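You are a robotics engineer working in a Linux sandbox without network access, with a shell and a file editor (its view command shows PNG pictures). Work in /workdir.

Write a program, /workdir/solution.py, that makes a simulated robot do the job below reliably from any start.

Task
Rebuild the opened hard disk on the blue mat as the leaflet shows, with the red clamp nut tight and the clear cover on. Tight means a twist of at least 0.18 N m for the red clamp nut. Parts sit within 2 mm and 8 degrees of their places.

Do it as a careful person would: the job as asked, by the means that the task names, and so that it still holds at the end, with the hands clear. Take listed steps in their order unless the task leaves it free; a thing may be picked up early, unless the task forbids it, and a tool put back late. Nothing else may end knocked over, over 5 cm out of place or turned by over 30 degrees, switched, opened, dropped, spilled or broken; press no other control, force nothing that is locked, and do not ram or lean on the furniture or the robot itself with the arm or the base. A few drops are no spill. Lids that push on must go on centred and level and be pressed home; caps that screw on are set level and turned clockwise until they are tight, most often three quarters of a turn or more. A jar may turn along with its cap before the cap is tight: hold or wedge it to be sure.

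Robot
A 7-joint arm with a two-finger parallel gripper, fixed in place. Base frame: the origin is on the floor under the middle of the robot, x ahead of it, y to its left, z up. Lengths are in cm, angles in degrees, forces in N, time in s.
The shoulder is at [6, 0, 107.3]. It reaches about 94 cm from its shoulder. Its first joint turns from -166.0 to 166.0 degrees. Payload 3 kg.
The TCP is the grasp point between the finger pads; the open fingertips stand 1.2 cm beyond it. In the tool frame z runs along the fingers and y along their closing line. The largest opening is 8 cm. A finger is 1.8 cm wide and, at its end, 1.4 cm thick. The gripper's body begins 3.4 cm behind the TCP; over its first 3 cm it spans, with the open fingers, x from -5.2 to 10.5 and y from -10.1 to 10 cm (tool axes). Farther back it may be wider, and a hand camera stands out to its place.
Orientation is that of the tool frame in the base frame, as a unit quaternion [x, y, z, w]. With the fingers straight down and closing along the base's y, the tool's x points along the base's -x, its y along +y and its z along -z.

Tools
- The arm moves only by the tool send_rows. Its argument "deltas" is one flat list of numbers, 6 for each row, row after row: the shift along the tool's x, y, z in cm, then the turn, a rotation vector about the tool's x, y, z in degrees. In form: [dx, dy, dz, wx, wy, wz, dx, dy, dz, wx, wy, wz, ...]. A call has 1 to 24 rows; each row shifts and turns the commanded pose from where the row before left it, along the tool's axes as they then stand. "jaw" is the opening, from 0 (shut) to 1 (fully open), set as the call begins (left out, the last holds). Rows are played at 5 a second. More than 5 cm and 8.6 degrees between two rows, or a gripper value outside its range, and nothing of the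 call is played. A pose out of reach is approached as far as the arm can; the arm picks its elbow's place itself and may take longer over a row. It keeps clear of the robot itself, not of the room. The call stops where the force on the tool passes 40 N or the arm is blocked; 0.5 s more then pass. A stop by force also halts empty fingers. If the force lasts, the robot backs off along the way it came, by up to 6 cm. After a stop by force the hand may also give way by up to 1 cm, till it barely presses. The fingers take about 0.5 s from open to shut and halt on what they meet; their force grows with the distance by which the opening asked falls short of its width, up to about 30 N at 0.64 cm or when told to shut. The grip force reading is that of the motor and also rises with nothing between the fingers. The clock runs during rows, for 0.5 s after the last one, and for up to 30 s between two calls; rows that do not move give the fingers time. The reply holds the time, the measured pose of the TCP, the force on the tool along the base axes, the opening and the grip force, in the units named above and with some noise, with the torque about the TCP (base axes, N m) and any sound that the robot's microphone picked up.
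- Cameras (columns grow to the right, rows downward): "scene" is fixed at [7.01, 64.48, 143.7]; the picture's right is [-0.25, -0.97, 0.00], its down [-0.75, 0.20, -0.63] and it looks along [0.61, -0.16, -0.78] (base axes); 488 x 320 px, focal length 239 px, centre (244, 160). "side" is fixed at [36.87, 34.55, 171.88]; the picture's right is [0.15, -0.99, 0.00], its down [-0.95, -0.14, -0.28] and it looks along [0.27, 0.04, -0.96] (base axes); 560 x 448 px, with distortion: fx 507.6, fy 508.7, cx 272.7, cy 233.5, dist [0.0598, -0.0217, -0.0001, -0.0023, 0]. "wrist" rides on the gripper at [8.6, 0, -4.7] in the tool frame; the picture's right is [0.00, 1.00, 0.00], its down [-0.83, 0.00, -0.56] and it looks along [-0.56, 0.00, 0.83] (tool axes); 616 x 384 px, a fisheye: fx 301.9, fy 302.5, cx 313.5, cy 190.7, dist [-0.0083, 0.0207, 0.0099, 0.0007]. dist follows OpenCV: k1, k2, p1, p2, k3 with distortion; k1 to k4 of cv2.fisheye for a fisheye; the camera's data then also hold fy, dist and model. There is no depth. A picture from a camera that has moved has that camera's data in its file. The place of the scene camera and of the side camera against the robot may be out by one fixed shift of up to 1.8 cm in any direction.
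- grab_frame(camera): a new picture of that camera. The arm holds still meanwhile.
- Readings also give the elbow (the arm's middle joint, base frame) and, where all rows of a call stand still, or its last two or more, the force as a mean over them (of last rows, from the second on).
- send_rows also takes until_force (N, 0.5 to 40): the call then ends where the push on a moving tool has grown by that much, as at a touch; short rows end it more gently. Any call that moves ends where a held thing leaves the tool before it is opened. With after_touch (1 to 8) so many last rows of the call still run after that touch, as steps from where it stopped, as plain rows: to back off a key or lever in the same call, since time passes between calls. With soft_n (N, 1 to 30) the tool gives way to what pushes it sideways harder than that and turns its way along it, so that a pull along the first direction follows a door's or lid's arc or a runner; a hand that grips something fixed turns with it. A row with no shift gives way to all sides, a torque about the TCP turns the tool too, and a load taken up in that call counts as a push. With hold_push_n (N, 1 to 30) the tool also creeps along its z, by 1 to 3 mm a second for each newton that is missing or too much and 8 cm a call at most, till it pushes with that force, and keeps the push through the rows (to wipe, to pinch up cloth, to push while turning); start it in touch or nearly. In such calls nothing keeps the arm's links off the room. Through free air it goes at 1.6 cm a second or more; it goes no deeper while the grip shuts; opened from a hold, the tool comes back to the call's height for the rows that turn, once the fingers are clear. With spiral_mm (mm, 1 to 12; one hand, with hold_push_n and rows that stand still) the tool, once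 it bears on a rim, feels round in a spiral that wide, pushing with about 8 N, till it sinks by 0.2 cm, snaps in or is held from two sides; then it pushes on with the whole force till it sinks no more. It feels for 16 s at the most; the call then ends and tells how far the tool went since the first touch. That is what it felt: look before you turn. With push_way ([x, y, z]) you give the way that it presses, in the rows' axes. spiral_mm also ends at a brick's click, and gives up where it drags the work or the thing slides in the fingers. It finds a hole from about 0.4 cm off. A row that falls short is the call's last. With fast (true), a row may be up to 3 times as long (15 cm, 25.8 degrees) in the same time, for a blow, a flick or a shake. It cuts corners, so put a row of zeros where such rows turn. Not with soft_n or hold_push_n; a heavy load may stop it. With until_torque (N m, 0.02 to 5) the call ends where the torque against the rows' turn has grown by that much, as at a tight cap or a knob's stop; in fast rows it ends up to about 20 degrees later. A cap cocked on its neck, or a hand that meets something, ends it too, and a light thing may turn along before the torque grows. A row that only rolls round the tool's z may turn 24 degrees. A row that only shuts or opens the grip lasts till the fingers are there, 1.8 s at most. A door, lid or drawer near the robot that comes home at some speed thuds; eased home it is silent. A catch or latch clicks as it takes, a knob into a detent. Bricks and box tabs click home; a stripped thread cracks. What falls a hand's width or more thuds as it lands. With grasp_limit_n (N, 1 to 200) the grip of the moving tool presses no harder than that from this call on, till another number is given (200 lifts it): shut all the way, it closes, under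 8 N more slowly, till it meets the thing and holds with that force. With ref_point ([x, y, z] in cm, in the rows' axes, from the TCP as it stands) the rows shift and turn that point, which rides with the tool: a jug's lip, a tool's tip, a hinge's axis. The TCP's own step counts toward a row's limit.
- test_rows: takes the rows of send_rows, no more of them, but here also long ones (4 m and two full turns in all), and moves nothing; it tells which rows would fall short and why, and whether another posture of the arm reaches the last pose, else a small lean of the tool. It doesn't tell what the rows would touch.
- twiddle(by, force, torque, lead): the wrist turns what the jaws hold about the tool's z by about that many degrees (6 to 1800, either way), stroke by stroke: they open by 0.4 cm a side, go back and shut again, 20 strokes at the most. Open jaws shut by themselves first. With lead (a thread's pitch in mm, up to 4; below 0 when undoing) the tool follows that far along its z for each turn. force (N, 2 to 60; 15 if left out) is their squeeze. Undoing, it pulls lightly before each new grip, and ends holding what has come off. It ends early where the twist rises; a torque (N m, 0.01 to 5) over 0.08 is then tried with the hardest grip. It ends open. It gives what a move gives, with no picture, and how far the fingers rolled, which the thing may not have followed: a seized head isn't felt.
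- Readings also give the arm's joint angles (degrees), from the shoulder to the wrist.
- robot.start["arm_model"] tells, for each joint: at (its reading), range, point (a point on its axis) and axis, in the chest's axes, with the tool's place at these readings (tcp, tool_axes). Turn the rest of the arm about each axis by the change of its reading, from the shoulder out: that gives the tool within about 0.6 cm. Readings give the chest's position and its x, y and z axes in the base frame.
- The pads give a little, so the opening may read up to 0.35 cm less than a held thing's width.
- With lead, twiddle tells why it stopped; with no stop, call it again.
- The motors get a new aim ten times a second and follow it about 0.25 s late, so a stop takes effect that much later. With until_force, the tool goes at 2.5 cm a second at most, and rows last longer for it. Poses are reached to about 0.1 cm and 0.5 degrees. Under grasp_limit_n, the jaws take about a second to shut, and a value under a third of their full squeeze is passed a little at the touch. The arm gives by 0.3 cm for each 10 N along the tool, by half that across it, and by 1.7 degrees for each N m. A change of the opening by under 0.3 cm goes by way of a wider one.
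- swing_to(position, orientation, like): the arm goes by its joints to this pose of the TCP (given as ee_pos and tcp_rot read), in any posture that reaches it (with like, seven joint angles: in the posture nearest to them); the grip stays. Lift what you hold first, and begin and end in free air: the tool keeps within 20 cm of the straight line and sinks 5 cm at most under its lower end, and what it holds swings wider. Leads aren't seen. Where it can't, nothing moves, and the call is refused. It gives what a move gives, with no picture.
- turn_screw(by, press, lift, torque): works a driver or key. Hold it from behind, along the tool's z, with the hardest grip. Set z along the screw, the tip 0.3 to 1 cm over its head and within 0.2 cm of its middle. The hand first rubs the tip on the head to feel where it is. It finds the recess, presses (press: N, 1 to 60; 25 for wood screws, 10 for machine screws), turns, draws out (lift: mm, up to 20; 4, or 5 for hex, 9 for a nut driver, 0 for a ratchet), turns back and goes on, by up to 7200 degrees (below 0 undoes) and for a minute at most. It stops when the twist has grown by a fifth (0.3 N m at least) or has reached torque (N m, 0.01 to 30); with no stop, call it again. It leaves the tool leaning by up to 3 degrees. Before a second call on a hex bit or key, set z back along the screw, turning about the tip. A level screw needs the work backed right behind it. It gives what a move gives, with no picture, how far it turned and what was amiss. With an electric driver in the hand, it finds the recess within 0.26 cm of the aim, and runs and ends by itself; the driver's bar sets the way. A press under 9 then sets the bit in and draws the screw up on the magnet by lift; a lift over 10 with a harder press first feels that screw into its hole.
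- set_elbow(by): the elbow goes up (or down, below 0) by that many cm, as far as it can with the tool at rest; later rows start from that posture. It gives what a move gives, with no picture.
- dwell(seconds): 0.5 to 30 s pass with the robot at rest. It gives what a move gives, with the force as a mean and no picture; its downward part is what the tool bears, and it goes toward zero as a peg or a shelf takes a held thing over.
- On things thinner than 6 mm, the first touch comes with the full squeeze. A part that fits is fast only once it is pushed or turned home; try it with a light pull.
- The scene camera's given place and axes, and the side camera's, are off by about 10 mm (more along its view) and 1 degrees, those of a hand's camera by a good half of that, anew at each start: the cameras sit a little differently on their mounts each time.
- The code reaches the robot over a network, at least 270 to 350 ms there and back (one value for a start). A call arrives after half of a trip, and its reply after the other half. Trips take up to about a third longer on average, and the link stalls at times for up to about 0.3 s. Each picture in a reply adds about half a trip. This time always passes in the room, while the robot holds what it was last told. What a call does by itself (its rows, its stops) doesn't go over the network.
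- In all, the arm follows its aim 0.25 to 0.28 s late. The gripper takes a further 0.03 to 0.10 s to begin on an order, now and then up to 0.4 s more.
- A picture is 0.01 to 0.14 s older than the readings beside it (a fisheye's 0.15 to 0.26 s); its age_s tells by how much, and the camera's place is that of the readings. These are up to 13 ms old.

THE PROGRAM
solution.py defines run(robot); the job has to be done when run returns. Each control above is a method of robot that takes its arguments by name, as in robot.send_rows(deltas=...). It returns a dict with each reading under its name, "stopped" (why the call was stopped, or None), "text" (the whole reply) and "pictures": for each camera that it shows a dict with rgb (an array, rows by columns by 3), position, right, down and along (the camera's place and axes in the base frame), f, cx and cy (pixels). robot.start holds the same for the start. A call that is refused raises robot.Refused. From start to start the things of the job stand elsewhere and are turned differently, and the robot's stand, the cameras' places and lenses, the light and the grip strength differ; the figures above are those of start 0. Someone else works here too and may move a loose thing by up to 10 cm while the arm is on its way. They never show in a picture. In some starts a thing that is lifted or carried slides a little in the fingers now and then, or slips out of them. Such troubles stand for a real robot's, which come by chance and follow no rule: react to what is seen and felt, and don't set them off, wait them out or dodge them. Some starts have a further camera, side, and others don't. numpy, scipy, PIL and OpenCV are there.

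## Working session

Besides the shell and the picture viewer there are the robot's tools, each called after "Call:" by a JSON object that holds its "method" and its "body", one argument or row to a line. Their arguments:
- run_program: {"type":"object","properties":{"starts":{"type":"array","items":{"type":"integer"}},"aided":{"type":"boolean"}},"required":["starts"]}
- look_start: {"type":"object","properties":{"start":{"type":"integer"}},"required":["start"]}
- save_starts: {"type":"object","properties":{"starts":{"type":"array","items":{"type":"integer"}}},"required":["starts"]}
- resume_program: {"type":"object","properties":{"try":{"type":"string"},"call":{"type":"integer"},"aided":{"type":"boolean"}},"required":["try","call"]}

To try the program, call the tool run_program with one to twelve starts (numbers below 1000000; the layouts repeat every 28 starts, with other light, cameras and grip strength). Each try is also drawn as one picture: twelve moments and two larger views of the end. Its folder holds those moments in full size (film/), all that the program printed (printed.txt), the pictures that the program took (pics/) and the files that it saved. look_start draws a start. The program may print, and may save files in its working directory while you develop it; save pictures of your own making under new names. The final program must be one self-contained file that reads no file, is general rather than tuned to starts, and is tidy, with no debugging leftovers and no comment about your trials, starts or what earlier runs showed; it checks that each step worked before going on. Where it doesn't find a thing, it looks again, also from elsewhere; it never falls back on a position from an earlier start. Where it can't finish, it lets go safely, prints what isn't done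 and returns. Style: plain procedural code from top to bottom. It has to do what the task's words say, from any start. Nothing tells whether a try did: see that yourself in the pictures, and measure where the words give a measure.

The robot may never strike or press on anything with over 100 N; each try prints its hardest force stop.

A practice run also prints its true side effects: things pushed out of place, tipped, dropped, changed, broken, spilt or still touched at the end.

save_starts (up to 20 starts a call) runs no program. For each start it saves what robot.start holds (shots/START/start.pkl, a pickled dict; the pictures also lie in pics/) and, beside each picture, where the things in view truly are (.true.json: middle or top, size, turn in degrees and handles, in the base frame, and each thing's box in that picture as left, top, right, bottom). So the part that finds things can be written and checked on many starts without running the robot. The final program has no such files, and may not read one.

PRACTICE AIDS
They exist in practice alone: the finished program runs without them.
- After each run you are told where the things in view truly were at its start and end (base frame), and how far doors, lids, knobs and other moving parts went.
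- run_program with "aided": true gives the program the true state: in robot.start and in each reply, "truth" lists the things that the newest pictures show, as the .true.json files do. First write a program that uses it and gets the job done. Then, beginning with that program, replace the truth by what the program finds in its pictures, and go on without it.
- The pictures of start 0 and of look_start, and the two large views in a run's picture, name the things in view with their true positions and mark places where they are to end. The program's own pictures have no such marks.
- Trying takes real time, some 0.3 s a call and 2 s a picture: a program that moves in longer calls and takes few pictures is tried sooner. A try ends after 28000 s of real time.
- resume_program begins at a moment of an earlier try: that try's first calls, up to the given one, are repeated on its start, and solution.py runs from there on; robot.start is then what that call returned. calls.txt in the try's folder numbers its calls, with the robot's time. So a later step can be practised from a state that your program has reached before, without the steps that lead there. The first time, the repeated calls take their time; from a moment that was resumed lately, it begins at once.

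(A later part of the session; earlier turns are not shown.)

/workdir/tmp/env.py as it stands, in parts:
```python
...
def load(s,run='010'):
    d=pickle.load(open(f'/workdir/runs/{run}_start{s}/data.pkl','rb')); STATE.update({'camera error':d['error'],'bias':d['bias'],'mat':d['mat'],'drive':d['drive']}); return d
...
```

```bash
cd /workdir; cat tmp/env.py tmp/t33.py tmp/t44.py tmp/lg.sh; ls runs | tail -40; python3 tmp/t44.py
```

```text
import pickle,glob,time,sys,os
for f in ('a_core','b_see','c_models'): exec(open(f'/workdir/src/{f}.py').read())
MODELS = {"orange head ramp": RAMP, "platter": PLATTER, "spacer ring": SPACER, "red clamp nut": NUT,
          "silver magnet yoke": SILVER_YOKE, "head stack": HEAD, "blue magnet yoke": BLUE_YOKE,
          "white air filter": FILTER, "clear service cover": COVER}
np.set_printoptions(precision=2,suppress=True,linewidth=200)
STATE.update({'camera error':np.zeros(6),'gain':np.ones(3,np.float32)})
def dev(r):
    l=r['last']; R=Rotation.from_quat(l['tcp_rot']).as_matrix(); raw=r['pictures']['wrist']
    v=develop(raw,np.array(l['ee_pos'])+STATE.get('bias',np.array([0,0,-0.1])),R,l['finger_gap']); v['truth']=r.get('truth'); v['last']=l
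    return v
def save(n,im): cv2.imwrite(n,np.clip(im,0,255).astype(np.uint8)[...,::-1])
def overlay(view,model,p,R,size=160,zoom=3,at=None,reach=1.5):
    c=project(view,(p if at is None else at)[None])[0]; M=np.float32([[-zoom,0,zoom*(size/2+c[0])],[0,-zoom,zoom*(size/2+c[1])]])
    im=cv2.warpAffine(255*(np.clip(view['rgb'],0,255)/255)**0.8,M,(size*zoom,size*zoom),flags=cv2.INTER_CUBIC)
    if model is None: return im
    e=visible_edges(model['edges'],p,R,view)
    if len(e):
        h,a,w,o=edge_hits(e,p,R,view,reach)
        for uv,ww,oo in zip(project(view,p+e[:,0]@R.T),w,o):
            x,y=M@np.r_[uv,1]; cv2.circle(im,(int(round(x)),int(round(y))),1,(0,255,0) if ww>0.3 and oo<0.8 else (255,0,255),-1)
    return im
def tile(ims,n):
    ims=list(ims)+[ims[0]*0]*(-len(ims)%n)
    return np.vstack([np.hstack(ims[i:i+n]) for i in range(0,len(ims),n)])
for f in sorted(glob.glob('/workdir/src/[d-p]_*.py')): exec(open(f).read())
import json
def from_png(f,gap=8):
    raw=json.load(open(f[:-4]+'.json')); raw['rgb']=cv2.imread(f)[...,::-1].copy()
    A=picture(raw)['axes']; R=A@np.array([[0,1,0],[-0.8271,0,-0.5621],[-0.5621,0,0.8271]]); p=np.array(raw['position'])-R@MOUNT
    v=develop(raw,p,R,gap); v['tool']=(p,R); return v
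DATA=[59,60,62,63,65,66,69,70,77,79,81]
def load(s,run='010'):
    d=pickle.load(open(f'/workdir/runs/{run}_start{s}/data.pkl','rb')); STATE.update({'camera error':d['error'],'bias':d['bias'],'mat':d['mat'],'drive':d['drive']}); return d
def groups(d,name):
    G={}
    for r in d['log']:
        if isinstance(r['tag'],tuple) and name in r['tag'][0]: G.setdefault(tuple(r['tag'][1]),[]).append(r)
    out=[]
    for c,rs in G.items():
        t=min([t for t in rs[-1]['truth'] if t['name']==rs[-1]['tag'][0]],key=lambda t:np.linalg.norm(np.array(t['centre'])-c))
        out.append((t,[dev(r) for r in rs]))
    return out
def true_pose(t,dz=0):
    n=t['name']; R=turned((t['yaw']+90*('yoke' in n))*UP); c=np.array(t['centre'],float); h={'orange head ramp':1.5,'platter':.13,'spacer ring':.4,'red clamp nut':.75,'silver magnet yoke':1.0,'blue magnet yoke':.55,'head stack':1.4,'white air filter':1.6,'clear service cover':4.25}[n]
    if t['tilt']>170: R=R@turned([180,0,0])
    return c+R@np.array([0.88*(n=='head stack'),0,-h/2])+[0,0,dz],R
def residuals(model,g,V):
    out=[]
    for v in V:
        E=model['edges']; tc=unit((v['at']-g['p'])@g['R']-E[:,0]); ok=((E[:,2]*tc).sum(1)>0)!=((E[:,3]*tc).sum(1)>0); ok&=sample(v['clear'],project(v,g['p']+E[:,0]@g['R'].T))>.9
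        idx=np.nonzero(ok)[0]; e=E[idx]
        if not len(e): continue
        h,a,w,o=edge_hits(e,g['p'],g['R'],v,3); P=g['p']+e[:,0]@g['R'].T; uv=project(v,P); n=unit(e[:,4]*[1,1,0])
        J=[((project(v,P+0.01*d@g['R'].T)-uv)*a).sum(1)/0.01 for d in (n,UP)]
        out.append(np.c_[idx,((h-uv)*a).sum(1),w,J[0],J[1]])
    return np.vstack(out)
def report(model,res):
    E=model['edges']; r=np.vstack(res); idx=r[:,0].astype(int)
    key=[('vert',) if e[1,2] else (round(e[0,2],2),tuple(e[5]),bool(e[3].any()),round(float((e[0,:2]@unit(e[4,:2]))*2))/2) for e in E]
    for k in dict.fromkeys(key):
        m=np.array([key[i]==k for i in idx]); q=r[m&(r[:,2]>0.3)]
        if len(q)<15: continue
        x=least_squares(lambda x:np.r_[q[:,1]-q[:,3:]@x,x*3],[0,0],loss='cauchy',f_scale=0.4); 
        print('    ',str(k).replace('np.float64',''),'n',m.sum(),'hit %.2f'%(len(q)/m.sum()),'out %.3f dz %.3f'%tuple(x.x),'mad %.2f'%np.median(np.abs(x.fun)))
def sets(n,runs=('016_start113','016_start114','017_start118','017_start93','017_start98'),tag='inspected'):
    for run in runs:
        L=runlog(run); seen=[]
        for e in L:
            if 'raw' in e: seen.append(e)
            elif e['tag']==tag and e['items'][0]['model'] is MODELS[n] and e['items'][0]['support']>0.35:
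                th=e['items'][0]; t=min([t for t in seen[-1]['truth'] if t['name']==n],key=lambda t:np.linalg.norm(t['centre']-th['p']))
                yield run[-3:],t,STATE['mat']['p'][2],th,[pic(x) for x in seen[-3 if tag=='inspected' else -2:]]
NAMES={m['name']:m for m in PARTS+[DRIVE]}
def revive(x):
    if isinstance(x,dict): return {k:(NAMES.get(v,v) if k=='model' else revive(v)) for k,v in x.items()}
    if isinstance(x,list): return [revive(v) for v in x]
    return x
def runlog(name):
    d=pickle.load(open(glob.glob(f'/workdir/runs/*{name}/data.pkl')[-1] if '/' not in name else name,'rb')); STATE.update(revive(d['state'])); return revive(d['log'])
def pic(e):
    raw=dict(e['raw']); raw['rgb']=cv2.imdecode(raw['rgb'],1); return dev(dict(last=e['last'],pictures=dict(wrist=raw),truth=e['truth']))
def pics(L): return [e for e in L if 'raw' in e]
def events(L,tag,step=None):
    last=None
    for e in L:
        if 'raw' in e: last=e
        elif e['tag']==tag and (step is None or step in e['step']): yield e,last
def held_pose_v(v,grip):
    p,R=v['tool']; return p-R@grip['R'].T@grip['p'],R@grip['R'].T
def crop(v,model,p,R,box=(200,230,430,384),zoom=2):
    im=cv2.resize(255*(np.clip(v['rgb'][box[1]:box[3],box[0]:box[2]],0,255)/255)**0.8,None,fx=zoom,fy=zoom,interpolation=cv2.INTER_CUBIC)
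    if model is None: return im
    e=visible_edges(model['edges'],p,R,v)
    if len(e):
        h,a,w,o=edge_hits(e,p,R,v,1.5)
        for uv,ww,oo in zip(project(v,p+e[:,0]@R.T),w,o):
            x,y=(uv-box[:2]+0.5)*zoom-0.5; cv2.circle(im,(int(round(x)),int(round(y))),1,(0,255,0) if ww>0.3 and oo<0.8 else (255,0,255),-1)
    return im
exec(open('/workdir/tmp/env.py').read())
exec(open('/workdir/src/x_debug.py').read().split('def log(')[0].replace('import pickle, time',''))
def state_at(L,tag='no plan',k=-1):
    e=[e for e in L if e.get('tag')==tag][k]; STATE['loose']=e['loose']; STATE['fitted']=e['fitted']; STATE['failed']=[]
def plan_for(thing,seat): return plan_fitting(thing, seat) or (tilt_of(thing["R"]) > 45 and plan_moving(thing, True)) or plan_moving(thing, False)
if __name__=='__main__':
  for run,n in (('018_start145',0),('018_start147',4)):
    L=runlog(run); state_at(L); th=STATE['loose'][-1]; t0=time.time(); pl=plan_for(th,seat_for(*STEPS[n])); print(run,pl and show_plan(pl),time.time()-t0)
  L=runlog('018_start150'); state_at(L); STATE['loose'].pop(); P=pics(L); V=[pic(p) for p in P[105:114]]
  mat=STATE['mat']; t0=time.time()
  space = evidence(V, mat["p"], mat["yaw"], 72, 46, mat["p"][2] + np.arange(-0.3, 4.7, 0.3), 0.2)
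  for th in (False,True):
    G=search(SILVER_YOKE, space, orientations(SILVER_YOKE, th), mat["p"][2] + np.array([-0.1, 3.7]), 9); print(time.time()-t0)
    for g in G:
        m=measure(g,V); print(middle_of(g),'%.0f %.2f'%(tilt_of(g['R']),g['score']),'->',middle_of(m),'%.0f %.2f*%.2f %.0f'%(tilt_of(m['R']),m['support'],m['colour'],m['surplus']),is_sure(m))
  print(time.time()-t0)
exec(open('/workdir/tmp/t33.py').read().split("if __name__")[0])
def why(th,gs):
    things=surroundings(th); from collections import Counter; C=Counter()
    for g in gs:
        for pose in alike(th):
            p,R=tool_for(pose,g); body=p+BODY@R.T-0.3*UP; room=gaps(np.vstack([body,p+fingers(g['width'],g['width']+.55)@R.T]),things)
            k=(('unreach' if not reachable(p,R) else ''),('leaflet' if leaflet_gap(body)<0 else ''),('body' if room[:len(body)].min()<0.04 else ''),('fing' if room[len(body):].min()<0.04 else ''),'board' if ((on_mat(body)[:, 2] < 2.4) & (board_distance(body) < 1)).any() else '')
            C[' '.join(k).split().__str__()]+=1
            if sum(map(bool,k))<=1 and '-v' in sys.argv: print(k,'%.1f'%g['cost'],yaw_and_lean(p,R),'span %.1f'%np.linalg.norm(wrist_offset(p,R)),'leaf %.1f'%leaflet_gap(body),'room %.2f'%room.min())
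    print(C)
if __name__=='__main__':
  for run,m in (('025_start186',HEAD),('025_start188',FILTER)):
    L=runlog(run); state_at(L); th=choose(m); print(th['p'],on_mat(th['p']),bearing(th['R'][:,0]),STATE['mat']['size'],STATE['mat']['yaw'],np.linalg.norm((th['p']-SHOULDER)[:2]))
    why(th,grips(th,m['grips']+m['spare'],PITCHES))
  P=pics(L); a=[pic(P[i])['rgb'] for i in (192,197)]; L=runlog('025_start186'); P=pics(L); a+=[pic(P[i])['rgb'] for i in (97,99)]; save('tmp/a.png',tile(a,2))
#!/usr/bin/env python3
import sys,re
W=int(sys.argv[2]) if len(sys.argv)>2 else 170
for l in open(f'/workdir/runs/{sys.argv[1]}/log.txt'):
    l=l.rstrip()
    if 'twiddle' in l and 'rose to' in l or ': lost' in l and '--' not in sys.argv or re.search(r': (hover q 0\.[4-9]|inspected q 0\.[5-9].\*(0\.[7-9]|1)\S* d \[-?0\.[01]. -?0\.[01]. -?0\.[01].\]|seated q 0\.[4-9].\*(0\.[6-9]|1)\S* d \[-?0\.0. -?0\.0. -?0\.0.\] r \[-?[012] -?[012] -?[0-3]\]|gripped|lowered \[.*\] -?0\.[01]. |short .*|(seated|inspected) q 0\.[3-9].\*(0\.[6-9]|1)\S* d \[-?0\.0. -?0\.0. -?0\.0.\] r \[-?[012] -?[012] -?[0-3]\]|plan .* fit |twiddle .*900|found 12)',l): continue
    m=re.search(r'carried still (\S+) slid (\S+) .*TRUE \[(\S+) (\S+) (\S+)\] tilt (\S+)',l)
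    if m and float(m[2])<float(m[1])+0.12 and abs(float(m[3]))<0.2 and float(m[5])<0.05 and abs(float(m[6]))<3: continue
    if l.startswith('   #') and 'FORCE' in l: continue
    l=re.sub(r' gap .*','',re.sub(r' F \[.*','',l)).replace('send_rows stopped in','')
    print(re.sub('fingers rolled.*torque asked for','TIGHT',l)[:W])
015_start93
015_start97
015_start98
016_start107
016_start113
016_start114
016_start97
017_start105
017_start115
017_start116
017_start117
017_start118
017_start125
017_start93
017_start98
018_start145
018_start147
018_start148
018_start150
019_start173
019_start175
019_start176
019_start178
019_start179
019_start180
019_start183
019_start184
020_start183
021_start183
022_start183
023_start183
024_start183
025_start185
025_start186
025_start187
025_start188
025_start190
025_start192
025_start193
025_start195
[83.59 43.3  75.13] [15.94 18.66  0.  ] 124.43584619802289 [64.70027160644531, 39.59797668457031] 315.0 88.84917524237822
Counter({"['unreach', 'leaflet']": 613, "['unreach', 'leaflet', 'fing']": 347, "['unreach', 'leaflet', 'body', 'fing']": 104, "['unreach', 'leaflet', 'body']": 33, "['unreach', 'body', 'fing']": 9, "['unreach', 'leaflet', 'fing', 'board']": 5, "['unreach']": 3, "['unreach', 'leaflet', 'body', 'fing', 'board']": 2, "['unreach', 'leaflet', 'board']": 2, "['unreach', 'fing']": 1, "['unreach', 'body']": 1})
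[76.5  43.36 75.81] [ 5.93 13.69  0.72] 58.46262786828432 [64.70027160644531, 39.59797668457031] 315.0 82.7692695294311
Counter({"['unreach', 'leaflet', 'body', 'fing', 'board']": 156, "['unreach', 'leaflet', 'fing']": 68, "['unreach', 'body', 'fing', 'board']": 30, "['unreach', 'fing']": 25, "['unreach']": 24, "['unreach', 'leaflet']": 14, "['board']": 6, "['unreach', 'fing', 'board']": 6, "['body', 'board']": 5, "['body', 'fing', 'board']": 1, "['unreach', 'leaflet', 'body', 'fing']": 1})
```

```bash
cd /workdir; ls shots/18 shots/18/pics; cat > tmp/t45.py <<'E'
import json,glob,numpy as np
for s in range(28):
    T={}
    for f in glob.glob(f'/workdir/shots/{s}/pics/*.true.json'):
        d=json.load(open(f)); d=d if isinstance(d,list) else d.get('things',d)
        for t in d: T[(t['name'],tuple(t.get('centre') or t.get('top')))]=t
    far=[(round(float(np.hypot(c[0]-6,c[1])),1),n,c) for (n,c),t in T.items() if any(k in n for k in ('head','platter','spacer','nut','yoke','filter','cover'))]
    print(s,sorted(far)[-3:])
E
python3 tmp/t45.py; cat runs/025_start186/printed.txt | head -30
```

```text
shots/18:
pics
start.pkl

shots/18/pics:
000_scene.json
000_scene.png
000_scene.true.json
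000_side.json
000_side.png
000_side.true.json
000_wrist.json
000_wrist.png
000_wrist.true.json
0 [(79.0, 'white air filter', (74.1, 40.0, 76.0)), (80.4, 'spacer ring', (59.2, 60.3, 77.2)), (82.2, 'clear service cover', (81.5, 32.6, 77.3))]
1 [(72.0, 'clear service cover', (72.9, 26.7, 77.3)), (75.7, 'platter', (46.2, 64.1, 77.3)), (82.7, 'white air filter', (81.1, 34.6, 76.0))]
2 [(66.4, 'platter', (43.7, 54.7, 77.3)), (71.2, 'white air filter', (58.8, 47.7, 76.0)), (74.1, 'clear service cover', (78.3, 16.2, 77.3))]
3 [(69.5, 'head stack', (61.7, 41.5, 77.5)), (72.0, 'platter', (38.6, 64.2, 77.3)), (78.3, 'clear service cover', (78.6, 29.4, 77.3))]
4 [(73.5, 'clear service cover', (74.5, 26.7, 77.3)), (75.4, 'platter', (46.1, 63.8, 77.3)), (78.0, 'white air filter', (65.6, 50.3, 76.0))]
5 [(71.2, 'platter', (46.8, 58.4, 77.3)), (72.5, 'thumb nut', (5.3, 72.5, 76.2)), (77.0, 'clear service cover', (77.5, 28.5, 77.3))]
6 [(63.6, 'head stack', (67.5, 16.2, 75.9)), (68.0, 'platter', (44.9, 55.8, 77.3)), (73.6, 'clear service cover', (75.8, 23.5, 77.3))]
7 [(76.8, 'head stack', (59.3, 55.3, 76.5)), (78.9, 'platter', (6.6, 78.9, 77.3)), (85.1, 'clear service cover', (52.7, 71.2, 77.3))]
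8 [(67.7, 'clear service cover', (65.4, 32.5, 77.3)), (70.3, 'orange head ramp', (57.2, 48.2, 75.9)), (71.5, 'platter', (37.6, 64.1, 77.3))]
9 [(66.9, 'blue magnet yoke', (55.1, 45.4, 76.9)), (78.0, 'white air filter', (30.2, 74.1, 76.0)), (86.4, 'clear service cover', (63.5, 64.5, 77.3))]
10 [(77.2, 'spacer ring', (82.8, 8.3, 77.2)), (84.7, 'clear service cover', (86.2, -27.1, 77.3)), (85.3, 'platter', (89.3, 18.2, 77.3))]
11 [(76.1, 'spacer ring', (55.8, 57.6, 77.2)), (76.1, 'thumb nut', (1.8, 76.0, 76.2)), (79.3, 'clear service cover', (81.2, 25.1, 77.3))]
12 [(67.3, 'spacer ring', (34.2, 61.1, 77.2)), (73.1, 'platter', (29.8, 69.1, 77.3)), (74.7, 'white air filter', (69.1, 39.9, 76.0))]
13 [(73.2, 'platter', (43.7, 62.7, 77.3)), (76.8, 'spacer ring', (56.0, 58.3, 77.2)), (77.7, 'clear service cover', (79.8, 24.4, 77.3))]
14 [(77.8, 'head stack', (68.9, 45.8, 77.1)), (80.0, 'platter', (53.5, 64.4, 77.3)), (83.3, 'clear service cover', (83.7, 30.1, 77.3))]
15 [(68.9, 'head stack', (71.3, 22.1, 75.9)), (71.4, 'white air filter', (67.5, 36.2, 76.0)), (78.8, 'clear service cover', (83.1, 16.2, 77.3))]
16 [(72.8, 'platter', (48.1, 59.4, 77.3)), (77.7, 'clear service cover', (79.7, 24.5, 77.3)), (82.0, 'white air filter', (79.0, 37.4, 76.0))]
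17 [(70.4, 'platter', (42.0, 60.5, 77.3)), (72.6, 'white air filter', (62.6, 45.5, 76.0)), (77.3, 'clear service cover', (79.6, 23.6, 77.3))]
18 [(76.3, 'clear service cover', (74.5, 33.7, 77.3)), (77.5, 'platter', (47.5, 65.5, 77.3)), (89.0, 'head stack', (84.1, 42.6, 75.9))]
19 [(66.7, 'white air filter', (68.1, 24.4, 76.0)), (72.6, 'orange head ramp', (54.9, 53.6, 75.9)), (78.1, 'clear service cover', (82.0, 17.9, 77.3))]
20 [(77.7, 'platter', (51.6, 62.9, 77.3)), (80.5, 'spacer ring', (62.1, 57.8, 77.2)), (81.2, 'clear service cover', (82.1, 28.3, 77.3))]
21 [(74.6, 'white air filter', (38.7, 67.1, 76.0)), (74.7, 'orange head ramp', (43.8, 64.4, 75.9)), (76.8, 'platter', (33.0, 71.9, 77.3))]
22 [(78.0, 'clear service cover', (77.0, 32.4, 77.3)), (79.9, 'platter', (44.6, 70.0, 77.3)), (81.3, 'orange head ramp', (54.9, 64.9, 75.9))]
23 [(74.3, 'platter', (53.0, 57.5, 77.3)), (75.3, 'white air filter', (63.7, 48.4, 76.0)), (84.7, 'clear service cover', (85.7, 28.8, 77.3))]
24 [(69.1, 'white air filter', (72.3, 19.5, 76.0)), (69.2, 'platter', (48.8, 54.4, 77.3)), (87.6, 'clear service cover', (89.7, 25.7, 77.3))]
25 [(79.6, 'platter', (56.9, 61.2, 77.3)), (81.9, 'clear service cover', (82.9, 28.1, 77.3)), (84.1, 'head stack', (88.9, 14.2, 75.9))]
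26 [(69.8, 'platter', (54.1, 50.6, 77.3)), (79.6, 'white air filter', (77.7, 34.5, 76.0)), (83.8, 'clear service cover', (86.8, 22.3, 77.3))]
27 [(78.9, 'platter', (51.6, 64.4, 77.3)), (80.0, 'head stack', (84.9, 13.5, 75.9)), (82.7, 'clear service cover', (82.6, 31.1, 77.3))]
Not fitted: head stack, blue yoke, white filter, clear cover
real 1343 clock 690.2
```

```bash
cd /workdir; cat > tmp/t46.py <<'E'
import json,glob,numpy as np
for s in range(28):
    T={}
    for f in glob.glob(f'/workdir/shots/{s}/pics/*.true.json'):
        d=json.load(open(f)); d=d if isinstance(d,list) else d.get('things',d)
        for t in d: T[t['name']]=t
    if s==18:
        for t in T.values(): print({k:v for k,v in t.items() if k!='box'})
    m=[t for n,t in T.items() if 'mat' in n]; l=[t for n,t in T.items() if 'leaf' in n or 'sheet' in n]
    if m and l:
        m=m[0]; l=l[0]; a=np.radians(m['yaw']); R=np.array([[np.cos(a),-np.sin(a)],[np.sin(a),np.cos(a)]])
        print(s,m['yaw'],m['size'],((np.array(l['centre'])-m.get('centre',m.get('top')))[:2]@R).round(1),l['centre'][2],l['size'],l['yaw'],l.get('tilt'))
E
python3 tmp/t46.py; python3 -c "
import cv2,numpy as np
a=cv2.imread('shots/18/pics/000_scene.png'); b=cv2.imread('shots/18/pics/000_side.png')
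a=cv2.resize(a,None,fx=448/320,fy=448/320); cv2.imwrite('tmp/a.png',cv2.resize(np.hstack([a,b]),None,fx=1.3,fy=1.3))"
```

```text
{'name': 'platter', 'centre': [34.4, 51.7, 77.3], 'size': [6.5, 6.5, 0.1], 'yaw': -44.0, 'tilt': 0, 'foot_top_z': [77.2, 77.3]}
{'name': 'spacer ring', 'centre': [51.3, 53.3, 77.2], 'size': [2.9, 2.9, 0.4], 'yaw': -50.0, 'tilt': 0, 'foot_top_z': [77.0, 77.4]}
{'name': 'orange head ramp', 'centre': [48.6, 28.6, 75.9], 'size': [1.4, 1.0, 1.5], 'yaw': -139.0, 'tilt': 0, 'foot_top_z': [75.2, 76.7]}
{'name': 'silver magnet yoke', 'centre': [61.9, 25.3, 77.1], 'size': [2.0, 4.6, 1.0], 'yaw': -55.0, 'tilt': 0, 'foot_top_z': [76.6, 77.6]}
{'name': 'head stack', 'centre': [84.1, 42.6, 75.9], 'size': [7.4, 2.3, 1.4], 'yaw': 124.0, 'tilt': 0, 'foot_top_z': [75.2, 76.6]}
{'name': 'blue magnet yoke', 'centre': [64.3, 21.8, 76.9], 'size': [2.0, 4.6, 0.6], 'yaw': -55.0, 'tilt': 0, 'foot_top_z': [76.6, 77.1]}
{'name': 'white air filter', 'centre': [47.9, 35.3, 76.0], 'size': [2.6, 1.4, 1.6], 'yaw': -123.0, 'tilt': 0, 'foot_top_z': [75.2, 76.8]}
{'name': 'clear service cover', 'centre': [74.5, 33.7, 77.3], 'size': [14.7, 10.2, 4.3], 'yaw': -150.0, 'tilt': 0, 'foot_top_z': [75.2, 79.4]}
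{'name': 'red clamp nut', 'centre': [46.8, 49.5, 77.4], 'size': [3.0, 3.0, 0.8], 'yaw': -50.0, 'tilt': 0, 'foot_top_z': [77.0, 77.7]}
{'name': 'parts board', 'centre': [65.2, 20.5, 76.4], 'size': [18.0, 8.4, 2.4], 'yaw': -55.0, 'tilt': 0, 'foot_top_z': [75.2, 77.6]}
{'name': 'ring board', 'centre': [51.3, 53.3, 76.2], 'size': [4.6, 18.0, 2.1], 'yaw': -50.0, 'tilt': 0, 'foot_top_z': [75.2, 77.3]}
```

View /workdir/tmp/a.png

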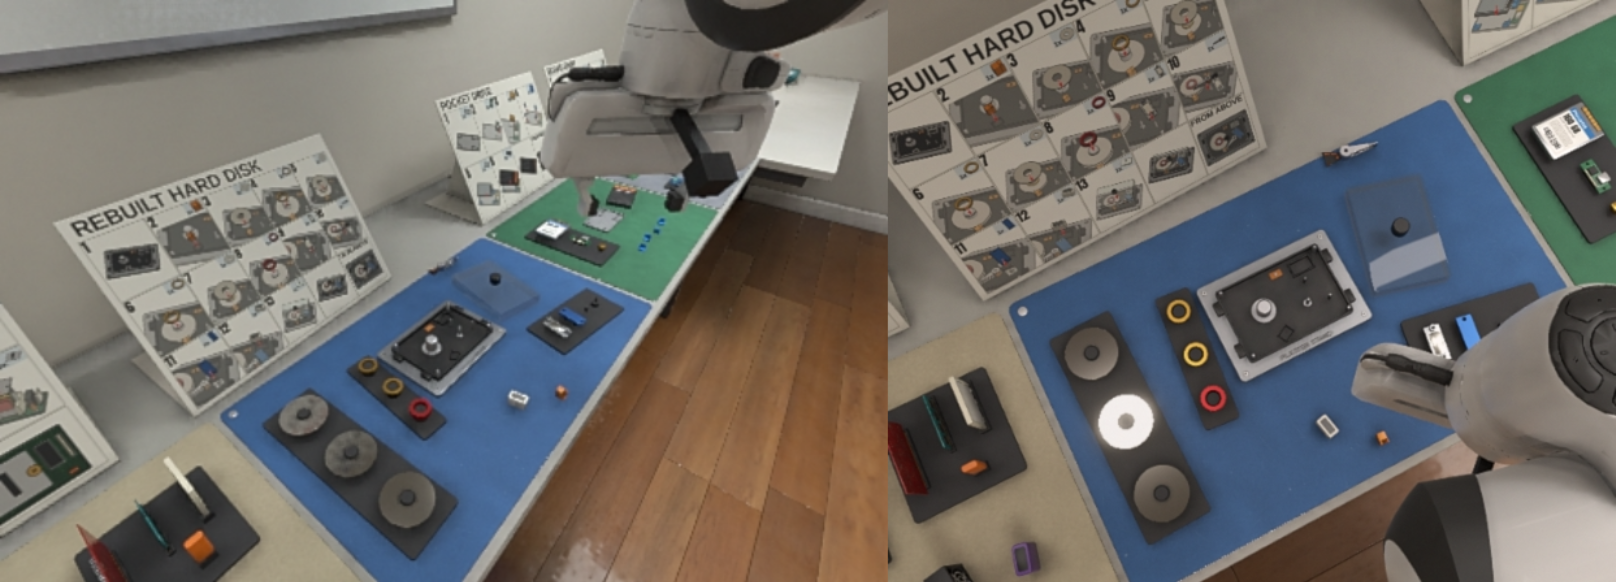

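```bash
cd /workdir; python3 tmp/t44.py -v | cut -c1-170; python3 - <<'E'
import pickle
d=pickle.load(open('/workdir/shots/18/start.pkl','rb')); print(d['arm_model'])
E
```

```text
[83.59 43.3  75.13] [15.94 18.66  0.  ] 124.43584619802289 [64.70027160644531, 39.59797668457031] 315.0 88.84917524237822
('unreach', '', '', '', '') 1.8 (np.float64(34.43584610882512), array([4.12, 2.83])) span 79.1 leaf 0.4 room 0.06
('unreach', '', '', '', '') 2.8 (np.float64(34.4358461088251), array([4.12, 2.83])) span 79.0 leaf 0.4 room 0.43
('unreach', '', '', '', '') 3.6 (np.float64(34.435846019286586), array([8.25, 5.65])) span 77.4 leaf 1.1 room 0.24
Counter({"['unreach', 'leaflet']": 613, "['unreach', 'leaflet', 'fing']": 347, "['unreach', 'leaflet', 'body', 'fing']": 104, "['unreach', 'leaflet', 'body']": 33, "['unr
[76.5  43.36 75.81] [ 5.93 13.69  0.72] 58.46262786828432 [64.70027160644531, 39.59797668457031] 315.0 82.7692695294311
('unreach', '', '', '', '') 0.2 (np.float64(58.462627868284315), array([ 0., -0.])) span 74.3 leaf 4.8 room 0.81
('unreach', '', '', '', '') 1.0 (np.float64(58.46262786828433), array([-2.62, -4.26])) span 75.9 leaf 4.3 room 0.61
('unreach', '', '', '', '') 1.0 (np.float64(58.46262786828433), array([2.62, 4.26])) span 72.8 leaf 5.4 room 0.61
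('unreach', '', '', '', '') 1.2 (np.float64(58.462627868284315), array([ 0., -0.])) span 74.3 leaf 4.8 room 1.20
('unreach', '', '', '', '') 1.9 (np.float64(58.462627868284315), array([-5.23, -8.52])) span 77.6 leaf 3.1 room 0.43
('unreach', '', '', '', '') 1.9 (np.float64(58.46262786828433), array([5.23, 8.52])) span 71.3 leaf 5.9 room 0.43
('unreach', '', '', '', '') 2.0 (np.float64(58.46262786828433), array([-2.62, -4.26])) span 75.9 leaf 4.3 room 1.11
('unreach', '', '', '', '') 2.0 (np.float64(58.46262786828433), array([2.62, 4.26])) span 72.7 leaf 5.4 room 1.11
('unreach', '', '', '', '') 2.2 (np.float64(58.462627868284315), array([ 0., -0.])) span 74.2 leaf 4.9 room 1.24
('unreach', '', '', '', '') 2.7 (np.float64(58.462627868284315), array([ -7.85, -12.78])) span 79.4 leaf 1.7 room 0.26
('', '', '', '', 'board') 2.7 (np.float64(58.4626278682843), array([ 7.85, 12.78])) span 70.1 leaf 6.5 room 0.26
('unreach', '', '', '', '') 2.9 (np.float64(58.46262786828433), array([-5.23, -8.52])) span 77.6 leaf 3.2 room 0.92
('unreach', '', '', '', '') 2.9 (np.float64(58.462627868284315), array([5.23, 8.52])) span 71.3 leaf 6.0 room 0.92
('unreach', '', '', '', '') 3.0 (np.float64(58.46262786828433), array([-2.62, -4.26])) span 75.9 leaf 4.3 room 1.30
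('unreach', '', '', '', '') 3.0 (np.float64(58.46262786828433), array([2.62, 4.26])) span 72.7 leaf 5.5 room 1.21
('unreach', '', '', '', '') 3.2 (np.float64(58.462627868284315), array([ 0., -0.])) span 74.2 leaf 4.9 room 1.45
('unreach', '', '', '', '') 3.7 (np.float64(58.46262786828433), array([ -7.85, -12.78])) span 79.4 leaf 1.7 room 0.74
('', '', '', '', 'board') 3.7 (np.float64(58.4626278682843), array([ 7.85, 12.78])) span 70.0 leaf 6.6 room 0.36
('unreach', '', '', '', '') 3.9 (np.float64(58.46262786828433), array([-5.23, -8.52])) span 77.6 leaf 3.2 room 1.39
('unreach', '', '', '', '') 3.9 (np.float64(58.46262786828433), array([5.23, 8.52])) span 71.2 leaf 6.1 room 1.20
('unreach', '', '', '', '') 4.0 (np.float64(58.46262786828433), array([-2.62, -4.26])) span 75.9 leaf 4.4 room 1.56
('unreach', '', '', '', '') 4.0 (np.float64(58.46262786828433), array([2.62, 4.26])) span 72.6 leaf 5.6 room 1.35
('unreach', '', '', '', '') 4.7 (np.float64(58.46262786828433), array([ -7.85, -12.78])) span 79.4 leaf 1.7 room 1.22
('', '', '', '', 'board') 4.7 (np.float64(58.4626278682843), array([ 7.85, 12.78])) span 69.9 leaf 6.7 room 0.37
('unreach', '', '', '', '') 4.9 (np.float64(58.46262786828433), array([-5.23, -8.52])) span 77.6 leaf 3.2 room 1.67
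('unreach', '', '', '', '') 4.9 (np.float64(58.462627868284315), array([5.23, 8.52])) span 71.2 leaf 6.2 room 1.27
('', '', '', '', 'board') 5.5 (np.float64(58.46262786828433), array([10.46, 17.05])) span 68.7 leaf 7.4 room 0.05
('unreach', '', '', '', '') 5.7 (np.float64(58.462627868284315), array([ -7.85, -12.78])) span 79.4 leaf 1.7 room 1.71
('', '', '', '', 'board') 5.7 (np.float64(58.4626278682843), array([ 7.85, 12.78])) span 69.8 leaf 6.8 room 0.38
('', '', '', '', 'board') 6.5 (np.float64(58.462627868284315), array([10.46, 17.05])) span 68.6 leaf 7.5 room 0.11
Counter({"['unreach', 'leaflet', 'body', 'fing', 'board']": 156, "['unreach', 'leaflet', 'fing']": 68, "['unreach', 'body', 'fing', 'board']": 30, "['unreach', 'fing']": 
{'at': [32.73, -9.2, -0.01, 128.9, -0.01, 60.32, 32.72], 'range': [[-164.0, 164.0], [-99.0, 99.0], [-164.0, 164.0], [6.0, 174.0], [-164.0, 164.0], [-33.0, 179.0], [-209.0, 119.0]], 'point': [[6.0, 0.0, 0.0], [6.0, 0.0, 0.0], [1.75, -2.73, 31.19], [8.6, 1.67, 32.51], [40.1, 21.91, 20.66], [40.1, 21.91, 20.66], [47.5, 26.67, 9.95]], 'axis': [[0.0, 0.0, 1.0], [-0.5406, 0.8413, 0.0], [-0.1345, -0.0864, 0.9871], [-0.5405, 0.8413, 0.0], [0.7308, 0.4696, -0.4954], [-0.5406, 0.8413, -0.0001], [-0.0002, -0.0002, -1.0]], 'slides': [False, False, False, False, False, False, False], 'tcp': [47.5, 26.66, -0.05], 'tool_axes': [[-1.0, 0.0, 0.0002], [0.0, 1.0, -0.0002], [-0.0002, -0.0002, -1.0]]}
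```

```bash
cd /workdir; cat src/x_insert.py; tmp/lg.sh 025_start186 | tail -12; tail -5 runs/025_start186/calls.txt | cut -c1-200; cat tmp/smoke.py | head -60
```

```text
import pickle
def fmt(a, n=2): return "[" + " ".join(f"{x:.{n}f}" for x in np.ravel(a)) + "]"
def log(*a): pass
def run(robot):
    d = pickle.load(open("/workdir/tmp/ins.pkl", "rb")); STATE.update(d["state"]); p, R = d["p"], d["R"]
    note(robot.start); STATE["aim"] = STATE["p"], STATE["R"]
    def tilt():
        t = robot.grab_frame(camera="wrist")["truth"]; return [(x["centre"][2], x["tilt"]) for x in t if x["name"] == "platter" and np.linalg.norm(np.array(x["centre"][:2]) - p[:2]) < 2]
    def top(off):
        move(robot, p + off + 2.4 * UP, R, step=0.5); move(robot, p + off + 1.72 * UP, R, step=0.3); settle(robot, p + off + 1.72 * UP, R, 0.05)
    def show(tag):
        r = STATE["reply"]; print("  ", tag, fmt(STATE["p"] - p), fmt(r.get("mean force") or r["force"], 1), fmt(r["ft_torque"]), (r["stopped"] or "")[:30])
    note(robot.send_rows(deltas=[0.0] * 24, jaw=0, grasp_limit_n=200)); print("grip", STATE["reply"]["grip_force"], STATE["reply"]["finger_gap"], tilt())
    for off in ([0, 0, 0], [0, 0.1, 0], [0.1, 0, 0], [0, -0.15, 0], [-0.15, 0, 0], [0.13, 0.13, 0], [0, 0.18, 0], [0.2, 0, 0], [0, 0.25, 0], [-0.25, -0.15, 0]):
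        off = np.array(off, float); top(off); line = f"{fmt(STATE['p'] - p)}"
        for _ in range(6):
            rise(robot, p[2] - STATE["p"][2], 0.1, until_force=6, soft_n=1); line += " > " + fmt(STATE["p"] - p) + "*" * bool(STATE["reply"]["stopped"])
            if STATE["p"][2] < p[2] + 0.2: break
        print(line, tilt()[0]); rise(robot, 2, 0.3, soft_n=1.5); STATE["aim"] = STATE["p"], STATE["R"]
266 #123 p43 platter: DROPPED row 1/11
275 #129 p46 platter: inspected q 0.74*1.00 d [-1.08 -0.20 1.48] r [-0 0 -0]
344 #165 p56 spacer r: DROPPED row 4/7
354 #171 p59 spacer r: inspected q 0.78*1.00 TRUE [-0.0 -0.1 0.1] z 77.2 tilt 5/6 d [1.63 -0.72 1.29] r [-4 -5 1]
587 #254 p83 red clam: seated q 0.81*0.99 d [-0.02 0.01 -0.35] r [0 -0 0]
620 #270 p88 silver y: DROPPED row 1/9
632 #276 p91 silver y: inspected q 0.87*0.89 d [0.56 -0.61 0.90] r [0 0 0]
685 #304 p99 head sta: no plan
301 682.2 s send_rows
302 682.5 s grab_frame
303 684.9 s send_rows
304 685.3 s grab_frame
305 690.2 s send_rows
import pickle,sys,glob,os,numpy as np,cv2,resource
from scipy.spatial.transform import Rotation
name=sys.argv[1]; G={}; exec(open('/workdir/solution.py').read(),G)
d=pickle.load(open(glob.glob(f'/workdir/runs/*{name}/data.pkl')[-1],'rb')); P=[e for e in d['log'] if 'raw' in e]
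st=pickle.load(open(f'/workdir/shots/{int(name.split("start")[1])%28}/start.pkl','rb'))
os.makedirs('/tmp/smoke',exist_ok=True); os.chdir('/tmp/smoke'); open('log.txt','w')
class Robot:
    class Refused(Exception): pass
    def __init__(s): s.start=st; s.p=np.array(st['ee_pos'],float); s.R=Rotation.from_quat(st['tcp_rot']).as_matrix(); s.gap=8.0; s.t=0; s.i=0
    def reply(s,**k): s.t+=1; return dict(dict(ee_pos=list(s.p),tcp_rot=list(Rotation.from_matrix(s.R).as_quat()),finger_gap=s.gap,grip_force=0,force=[0,0,0],ft_torque=[0,0,0],clock=s.t,stopped=None,text='',**{'joint angles':[0]*7}),**k)
    def send_rows(s,deltas,jaw=None,**k):
        D=np.reshape(deltas,(-1,6)); assert 1<=len(D)<=24 and np.isfinite(D).all() and np.linalg.norm(D[:,:3],axis=1).max()<=5 and np.linalg.norm(D[:,3:],axis=1).max()<=8.6,D
        for r in D: s.p=s.p+s.R@r[:3]; s.R=s.R@Rotation.from_rotvec(r[3:],degrees=True).as_matrix()
        if jaw is not None: assert 0<=jaw<=1; s.gap=8*jaw if jaw else P[s.i]['last']['finger_gap']
        return s.reply()
    def twiddle(s,**k): return s.reply(text='stopped: the twist at the wrist rose to the torque asked for')
    def grab_frame(s,camera):
        e=P[min(s.i,len(P)-1)]; s.i+=1; raw=dict(e['raw']); raw['rgb']=cv2.imdecode(raw['rgb'],1)
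        if s.i>len(P)+int(sys.argv[2]): raise SystemExit('out of pictures')
        return s.reply(pictures=dict(wrist=raw),truth=e['truth'])
G['run'](Robot()); print('MB',resource.getrusage(0).ru_maxrss//1024)
```

```bash
cd /workdir; tmp/lg.sh 025_start185 200; echo; tmp/lg.sh 025_start187 200
```

```text
114 #44 p18 orange r: DROPPED row 6/22
126 #50 p21 orange r: inspected q 0.16*0.33 TRUE [1.1 -0.1 -1.4] z 75.9 tilt 90/90 d [0.14 1.01 1.63] r [-115 22 115]
161 #68 p30 orange r: searched 12
200 #74 p33 orange r: inspected q 0.81*1.00 TRUE [-0.0 0.1 0.1] z 75.9 tilt 90/90 d [-0.03 0.00 -0.01] r [-1 -0 0]
218 #82 p37 orange r: all round q 0.76*0.98 TRUE [-0.0 0.1 0.1] z 75.9 tilt 90/90 d [-0.01 -0.00 -0.01] r [-1 -0 0]
218 #82 p37 orange r: plan orang MOVE -14.0(3.8 0.8 3.7) w1.0 L0.45 lean 15/54 tilt 20
228 #87 p38 orange r: missed 
241 #95 p41 orange r: inspected q 0.79*0.99 TRUE [0.0 0.1 0.1] z 75.9 tilt 90/90 d [-0.07 -0.57 0.00] r [-0 -0 -0]
260 #104 p45 orange r: all round q 0.76*0.96 TRUE [0.0 0.1 0.1] z 75.9 tilt 90/90 d [-0.06 -0.56 0.00] r [0 -0 0]
260 #104 p45 orange r: plan orang MOVE -11.7(3.8 3.0 3.7) w1.0 L0.45 lean 15/54 tilt 19
272 #110 p46 orange r: missed 
285 #118 p49 orange r: inspected q 0.82*0.99 TRUE [0.0 0.1 0.1] z 75.9 tilt 90/90 d [0.14 -0.07 0.00] r [2 0 -0]
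305 #127 p53 orange r: all round q 0.80*0.97 TRUE [0.0 0.1 0.1] z 75.9 tilt 90/90 d [0.13 -0.08 0.00] r [2 0 -0]
305 #127 p53 orange r: plan orang MOVE -9.5(3.7 4.4 3.6) w1.0 L0.45 lean 15/49 tilt 25
350 #151 p59 orange r: inspected q 0.97*1.00 d [0.00 0.00 -0.31] r [-1 26 -2]
444 #196 p72 platter: seated q 0.43*0.86 TRUE [-0.0 -0.1 0.7] z 77.5 tilt 15/4 d [-0.04 0.10 0.08] r [2 4 0]
450 #198 p73 platter: inspected q 0.42*0.91 TRUE [0.1 0.1 -0.1] z 77.5 tilt 15/10 d [-0.02 -0.04 0.94] r [-2 10 -0]
462 #200 p74 platter: hover q 0.37*0.98 TRUE [0.1 0.0 -0.1] z 77.5 tilt 15/10 d [-0.01 0.01 0.00] r [-0 -0 0]
473 #204 p74 platter: missed 
486 #212 p77 platter: inspected q 0.37*1.00 TRUE [0.0 0.3 -1.1] z 76.8 tilt 0/22 d [0.15 -0.08 0.23] r [-18 -15 -4]
517 #214 p78 platter: hover q 0.25*0.73 TRUE [0.0 0.4 -1.1] z 76.8 tilt 0/22 d [0.03 -0.04 0.00] r [-0 0 -0]
522 #217 p78 platter: missed 
536 #225 p81 platter: inspected q 0.39*0.98 TRUE [-0.2 0.3 -1.1] z 76.8 tilt 0/23 d [0.09 0.12 0.07] r [4 -10 -4]
564 #227 p82 platter: hover q 0.22*0.93 TRUE [-0.1 0.4 -1.1] z 76.8 tilt 0/23 d [0.04 -0.05 -0.00] r [-0 0 -0]
   #231  row 1: the force on the tool passed its limit at 40 N (the readings are from after the stop) at [52.7, 39.45, 78.95]
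571 #231 p82 platter: missed 
587 #239 p85 platter: inspected q 0.80*0.99 d [-0.21 0.02 -1.29] r [16 17 -0] stops so far: 1, the hardest at 40 N
619 #255 p90 spacer r: DROPPED row 3/11 stops so far: 1, the hardest at 40 N
629 #261 p93 spacer r: inspected q 0.07*0.18 TRUE [2.0 -0.9 -0.3] z 75.9 tilt 20/0 d [-0.08 0.19 0.36] r [0 0 0] stops so far: 1, the hardest at 40 N
659 #279 p102 spacer r: searched 12 stops so far: 1, the hardest at 40 N
681 #285 p105 spacer r: inspected q 0.86*1.00 TRUE [-0.0 0.1 0.1] z 75.9 tilt 20/20 d [-0.00 -0.00 -0.01] r [1 -1 1] stops so far: 1, the hardest at 40 N
681 #285 p105 spacer r: plan space MOVE 4.5(2.8 0.5 1.3) w2.9 L0.15 lean 10/9 tilt 0 stops so far: 1, the hardest at 40 N
696 #290 p106 spacer r: missed 
712 #298 p109 spacer r: inspected q 0.86*1.00 TRUE [-0.0 0.1 0.0] z 75.7 tilt 13/14 d [0.48 1.62 -0.15] r [-5 -5 -1] stops so far: 1, the hardest at 40 N
712 #298 p109 spacer r: plan space MOVE 4.3(0.9 2.2 1.1) w2.9 L0.15 lean 9/4 tilt 0 stops so far: 1, the hardest at 40 N
738 #308 p113 spacer r: inspected q 0.83*1.00 TRUE [-0.0 0.1 0.0] z 75.7 tilt 13/13 d [-0.01 0.00 -0.02] r [-0 -1 0] stops so far: 1, the hardest at 40 N
738 #308 p113 spacer r: plan space MOVE 6.3(1.1 5.2 0.0) w2.9 L0.00 lean 13/0 tilt 0 stops so far: 1, the hardest at 40 N
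813 #347 p122 spacer r: lowered [-0.05 0.01 -0.49] 1.39
872 #377 p131 platter: lowered [-0.01 -0.03 -0.59] 0.80
897 #390 p136 spacer r: inspected q 0.82*1.00 d [-0.30 0.00 0.00] r [0 -0 0] stops so far: 1, the hardest at 40 N
969 #427 p147 platter: DROPPED row 12/14 stops so far: 1, the hardest at 40 N
979 #433 p150 platter: inspected q 0.25*0.75 TRUE [1.0 -3.8 1.9] z 78.2 tilt 26/0 d [0.90 0.79 0.59] r [-0 0 0] stops so far: 1, the hardest at 40 N
1011 #451 p159 platter: searched 12 stops so far: 1, the hardest at 40 N
1041 #457 p162 platter: inspected q 0.87*0.97 TRUE [-0.0 0.1 0.0] z 78.2 tilt 26/26 d [0.01 0.00 0.03] r [-0 -0 -0] stops so far: 1, the hardest at 40 N
1226 #513 p177 red clam: seated q 0.74*1.00 d [0.02 0.01 -0.29] r [-0 0 -0] stops so far: 1, the hardest at 40 N
1308 #557 p190 head sta: DROPPED row 11/20 stops so far: 1, the hardest at 40 N
1320 #563 p193 head sta: inspected q 0.12*0.05 TRUE [-0.5 3.2 -1.5] z 75.9 tilt 0/180 d [0.58 0.90 2.43] r [178 -24 0] stops so far: 1, the hardest at 40 N
1355 #582 p202 head sta: searched 12 stops so far: 1, the hardest at 40 N
1379 #588 p205 head sta: plan head  MOVE 2.6(0.5 2.2 0.0) w1.6 L0.00 lean 0/0 tilt 0 stops so far: 1, the hardest at 40 N
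1476 #641 p221 blue yok: DROPPED row 8/9 stops so far: 1, the hardest at 40 N
1487 #647 p224 blue yok: inspected q 0.30*0.32 TRUE [-0.1 5.6 1.4] z 77.4 tilt 0/180 d [-1.06 -0.42 0.66] r [-179 -20 0] stops so far: 1, the hardest at 40 N
1520 #665 p233 blue yok: searched 12 stops so far: 1, the hardest at 40 N
1576 #687 p240 white fi: DROPPED row 8/22 stops so far: 1, the hardest at 40 N
1588 #693 p243 white fi: inspected q 0.93*1.00 d [-1.23 -1.12 -0.50] r [-0 -0 -36] stops so far: 1, the hardest at 40 N
1650 #727 p254 clear co: carried still 0.02 slid 0.40 n 36 [0.00 -0.00 -0.40] TRUE [-0.04 0.05 0.28] tilt -0

96 #34 p16 orange r: inspected q 0.54*0.88 TRUE [-0.2 -0.3 0.2] z 75.9 tilt 0/90 d [-0.37 -0.86 -0.23] r [-133 -20 -111]
112 #42 p20 orange r: all round q 0.45*0.86 TRUE [-0.2 -0.3 0.2] z 75.9 tilt 0/90 d [-0.36 -0.86 -0.25] r [-132 -20 -112]
150 #61 p29 orange r: searched 12
183 #68 p32 orange r: plan orang MOVE 0.2(0.1 0.1 0.0) w1.4 L0.00 lean 0/0 tilt 0
244 #101 p40 orange r: DROPPED row 13/22
255 #107 p43 orange r: inspected q 0.02*0.00 TRUE [1.1 2.7 -1.7] z 75.9 tilt 0/0 d [-0.24 1.60 1.19] r [0 -0 162]
290 #125 p52 orange r: searched 12
534 #242 p90 spacer r: DROPPED row 2/8
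543 #248 p93 spacer r: inspected q 0.03*0.07 TRUE [-1.2 -2.9 -1.1] z 75.9 tilt 21/0 d [1.67 0.14 1.15] r [0 0 -0]
573 #266 p102 spacer r: searched 12
595 #272 p105 spacer r: inspected q 0.88*1.00 TRUE [-0.1 0.0 0.0] z 75.9 tilt 21/21 d [-0.01 0.00 -0.02] r [-0 1 0]
713 #338 p124 red clam: DROPPED row 6/11
722 #344 p127 red clam: inspected q 0.90*1.00 TRUE [-0.1 0.0 -0.0] z 76.0 tilt 19/20 d [-0.72 -0.88 -0.00] r [13 -15 0]
881 #367 p132 red clam: twiddle [0.07 0.01 -0.12] fingers rolled: 452.0 strokes: 8
910 #373 p134 red clam: seated q 0.80*1.00 d [0.01 0.00 -0.33] r [0 -0 0]
939 #389 p139 silver y: DROPPED row 3/8
948 #395 p142 silver y: inspected q 0.85*0.88 TRUE [-0.1 0.0 0.1] z 76.4 tilt 4/4 d [-0.18 -0.63 0.18] r [4 -1 13]
1018 #434 p152 head sta: DROPPED row 3/12
1028 #440 p155 head sta: inspected q 0.78*0.87 d [0.70 -0.95 -0.50] r [0 0 12]
1096 #474 p165 blue yok: DROPPED row 5/10
1106 #480 p168 blue yok: inspected q 0.84*1.00 TRUE [-0.1 -0.1 -0.1] z 75.8 tilt 13/13 d [0.36 -0.47 0.01] r [-1 13 8]
1106 #480 p168 blue yok: plan blue  MOVE 2.1(1.2 0.9 0.0) w4.6 L0.00 lean 13/0 tilt 0
1111 #482 p169 blue yok: hover q 0.36*0.98 TRUE [-0.1 -0.1 -0.1] z 75.8 tilt 13/13 d [-0.03 -0.02 0.00] r [-0 -0 0]
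1116 #485 p169 blue yok: missed 
1129 #493 p172 blue yok: inspected q 0.88*1.00 TRUE [-0.1 -0.1 -0.1] z 75.8 tilt 13/13 d [-0.01 -0.01 0.01] r [1 0 -0]
1129 #493 p172 blue yok: plan blue  MOVE 5.1(1.2 3.9 0.0) w4.6 L0.00 lean 13/0 tilt 0
1136 #495 p173 blue yok: hover q 0.38*1.00 TRUE [-0.2 -0.0 -0.1] z 75.8 tilt 13/13 d [0.05 0.01 -0.00] r [0 -0 0]
1140 #498 p173 blue yok: missed 
1154 #506 p176 blue yok: inspected q 0.79*1.00 TRUE [-0.2 -0.0 -0.2] z 75.8 tilt 13/13 d [0.04 0.01 0.01] r [-1 0 -0]
1154 #506 p176 blue yok: plan blue  MOVE 6.5(1.2 5.3 0.0) w4.6 L0.00 lean 13/0 tilt 0
1164 #511 p177 blue yok: missed 
1177 #519 p180 blue yok: inspected q 0.84*1.00 TRUE [-0.1 -0.1 -0.1] z 75.8 tilt 13/13 d [-0.05 -0.00 -0.03] r [2 -0 0]
1177 #519 p180 blue yok: plan blue  MOVE 6.7(4.7 2.0 0.1) w2.0 L0.00 lean 3/10 tilt 0
1184 #521 p181 blue yok: hover q 0.29*1.00 TRUE [-0.1 -0.0 -0.1] z 75.8 tilt 13/13 d [0.03 -0.03 -0.00] r [-0 0 0]
1338 #609 p207 clear co: seated q 0.48*0.99 TRUE [-0.1 0.1 0.0] z 79.0 tilt 0/3 d [0.15 -0.11 0.02] r [3 2 1]
```

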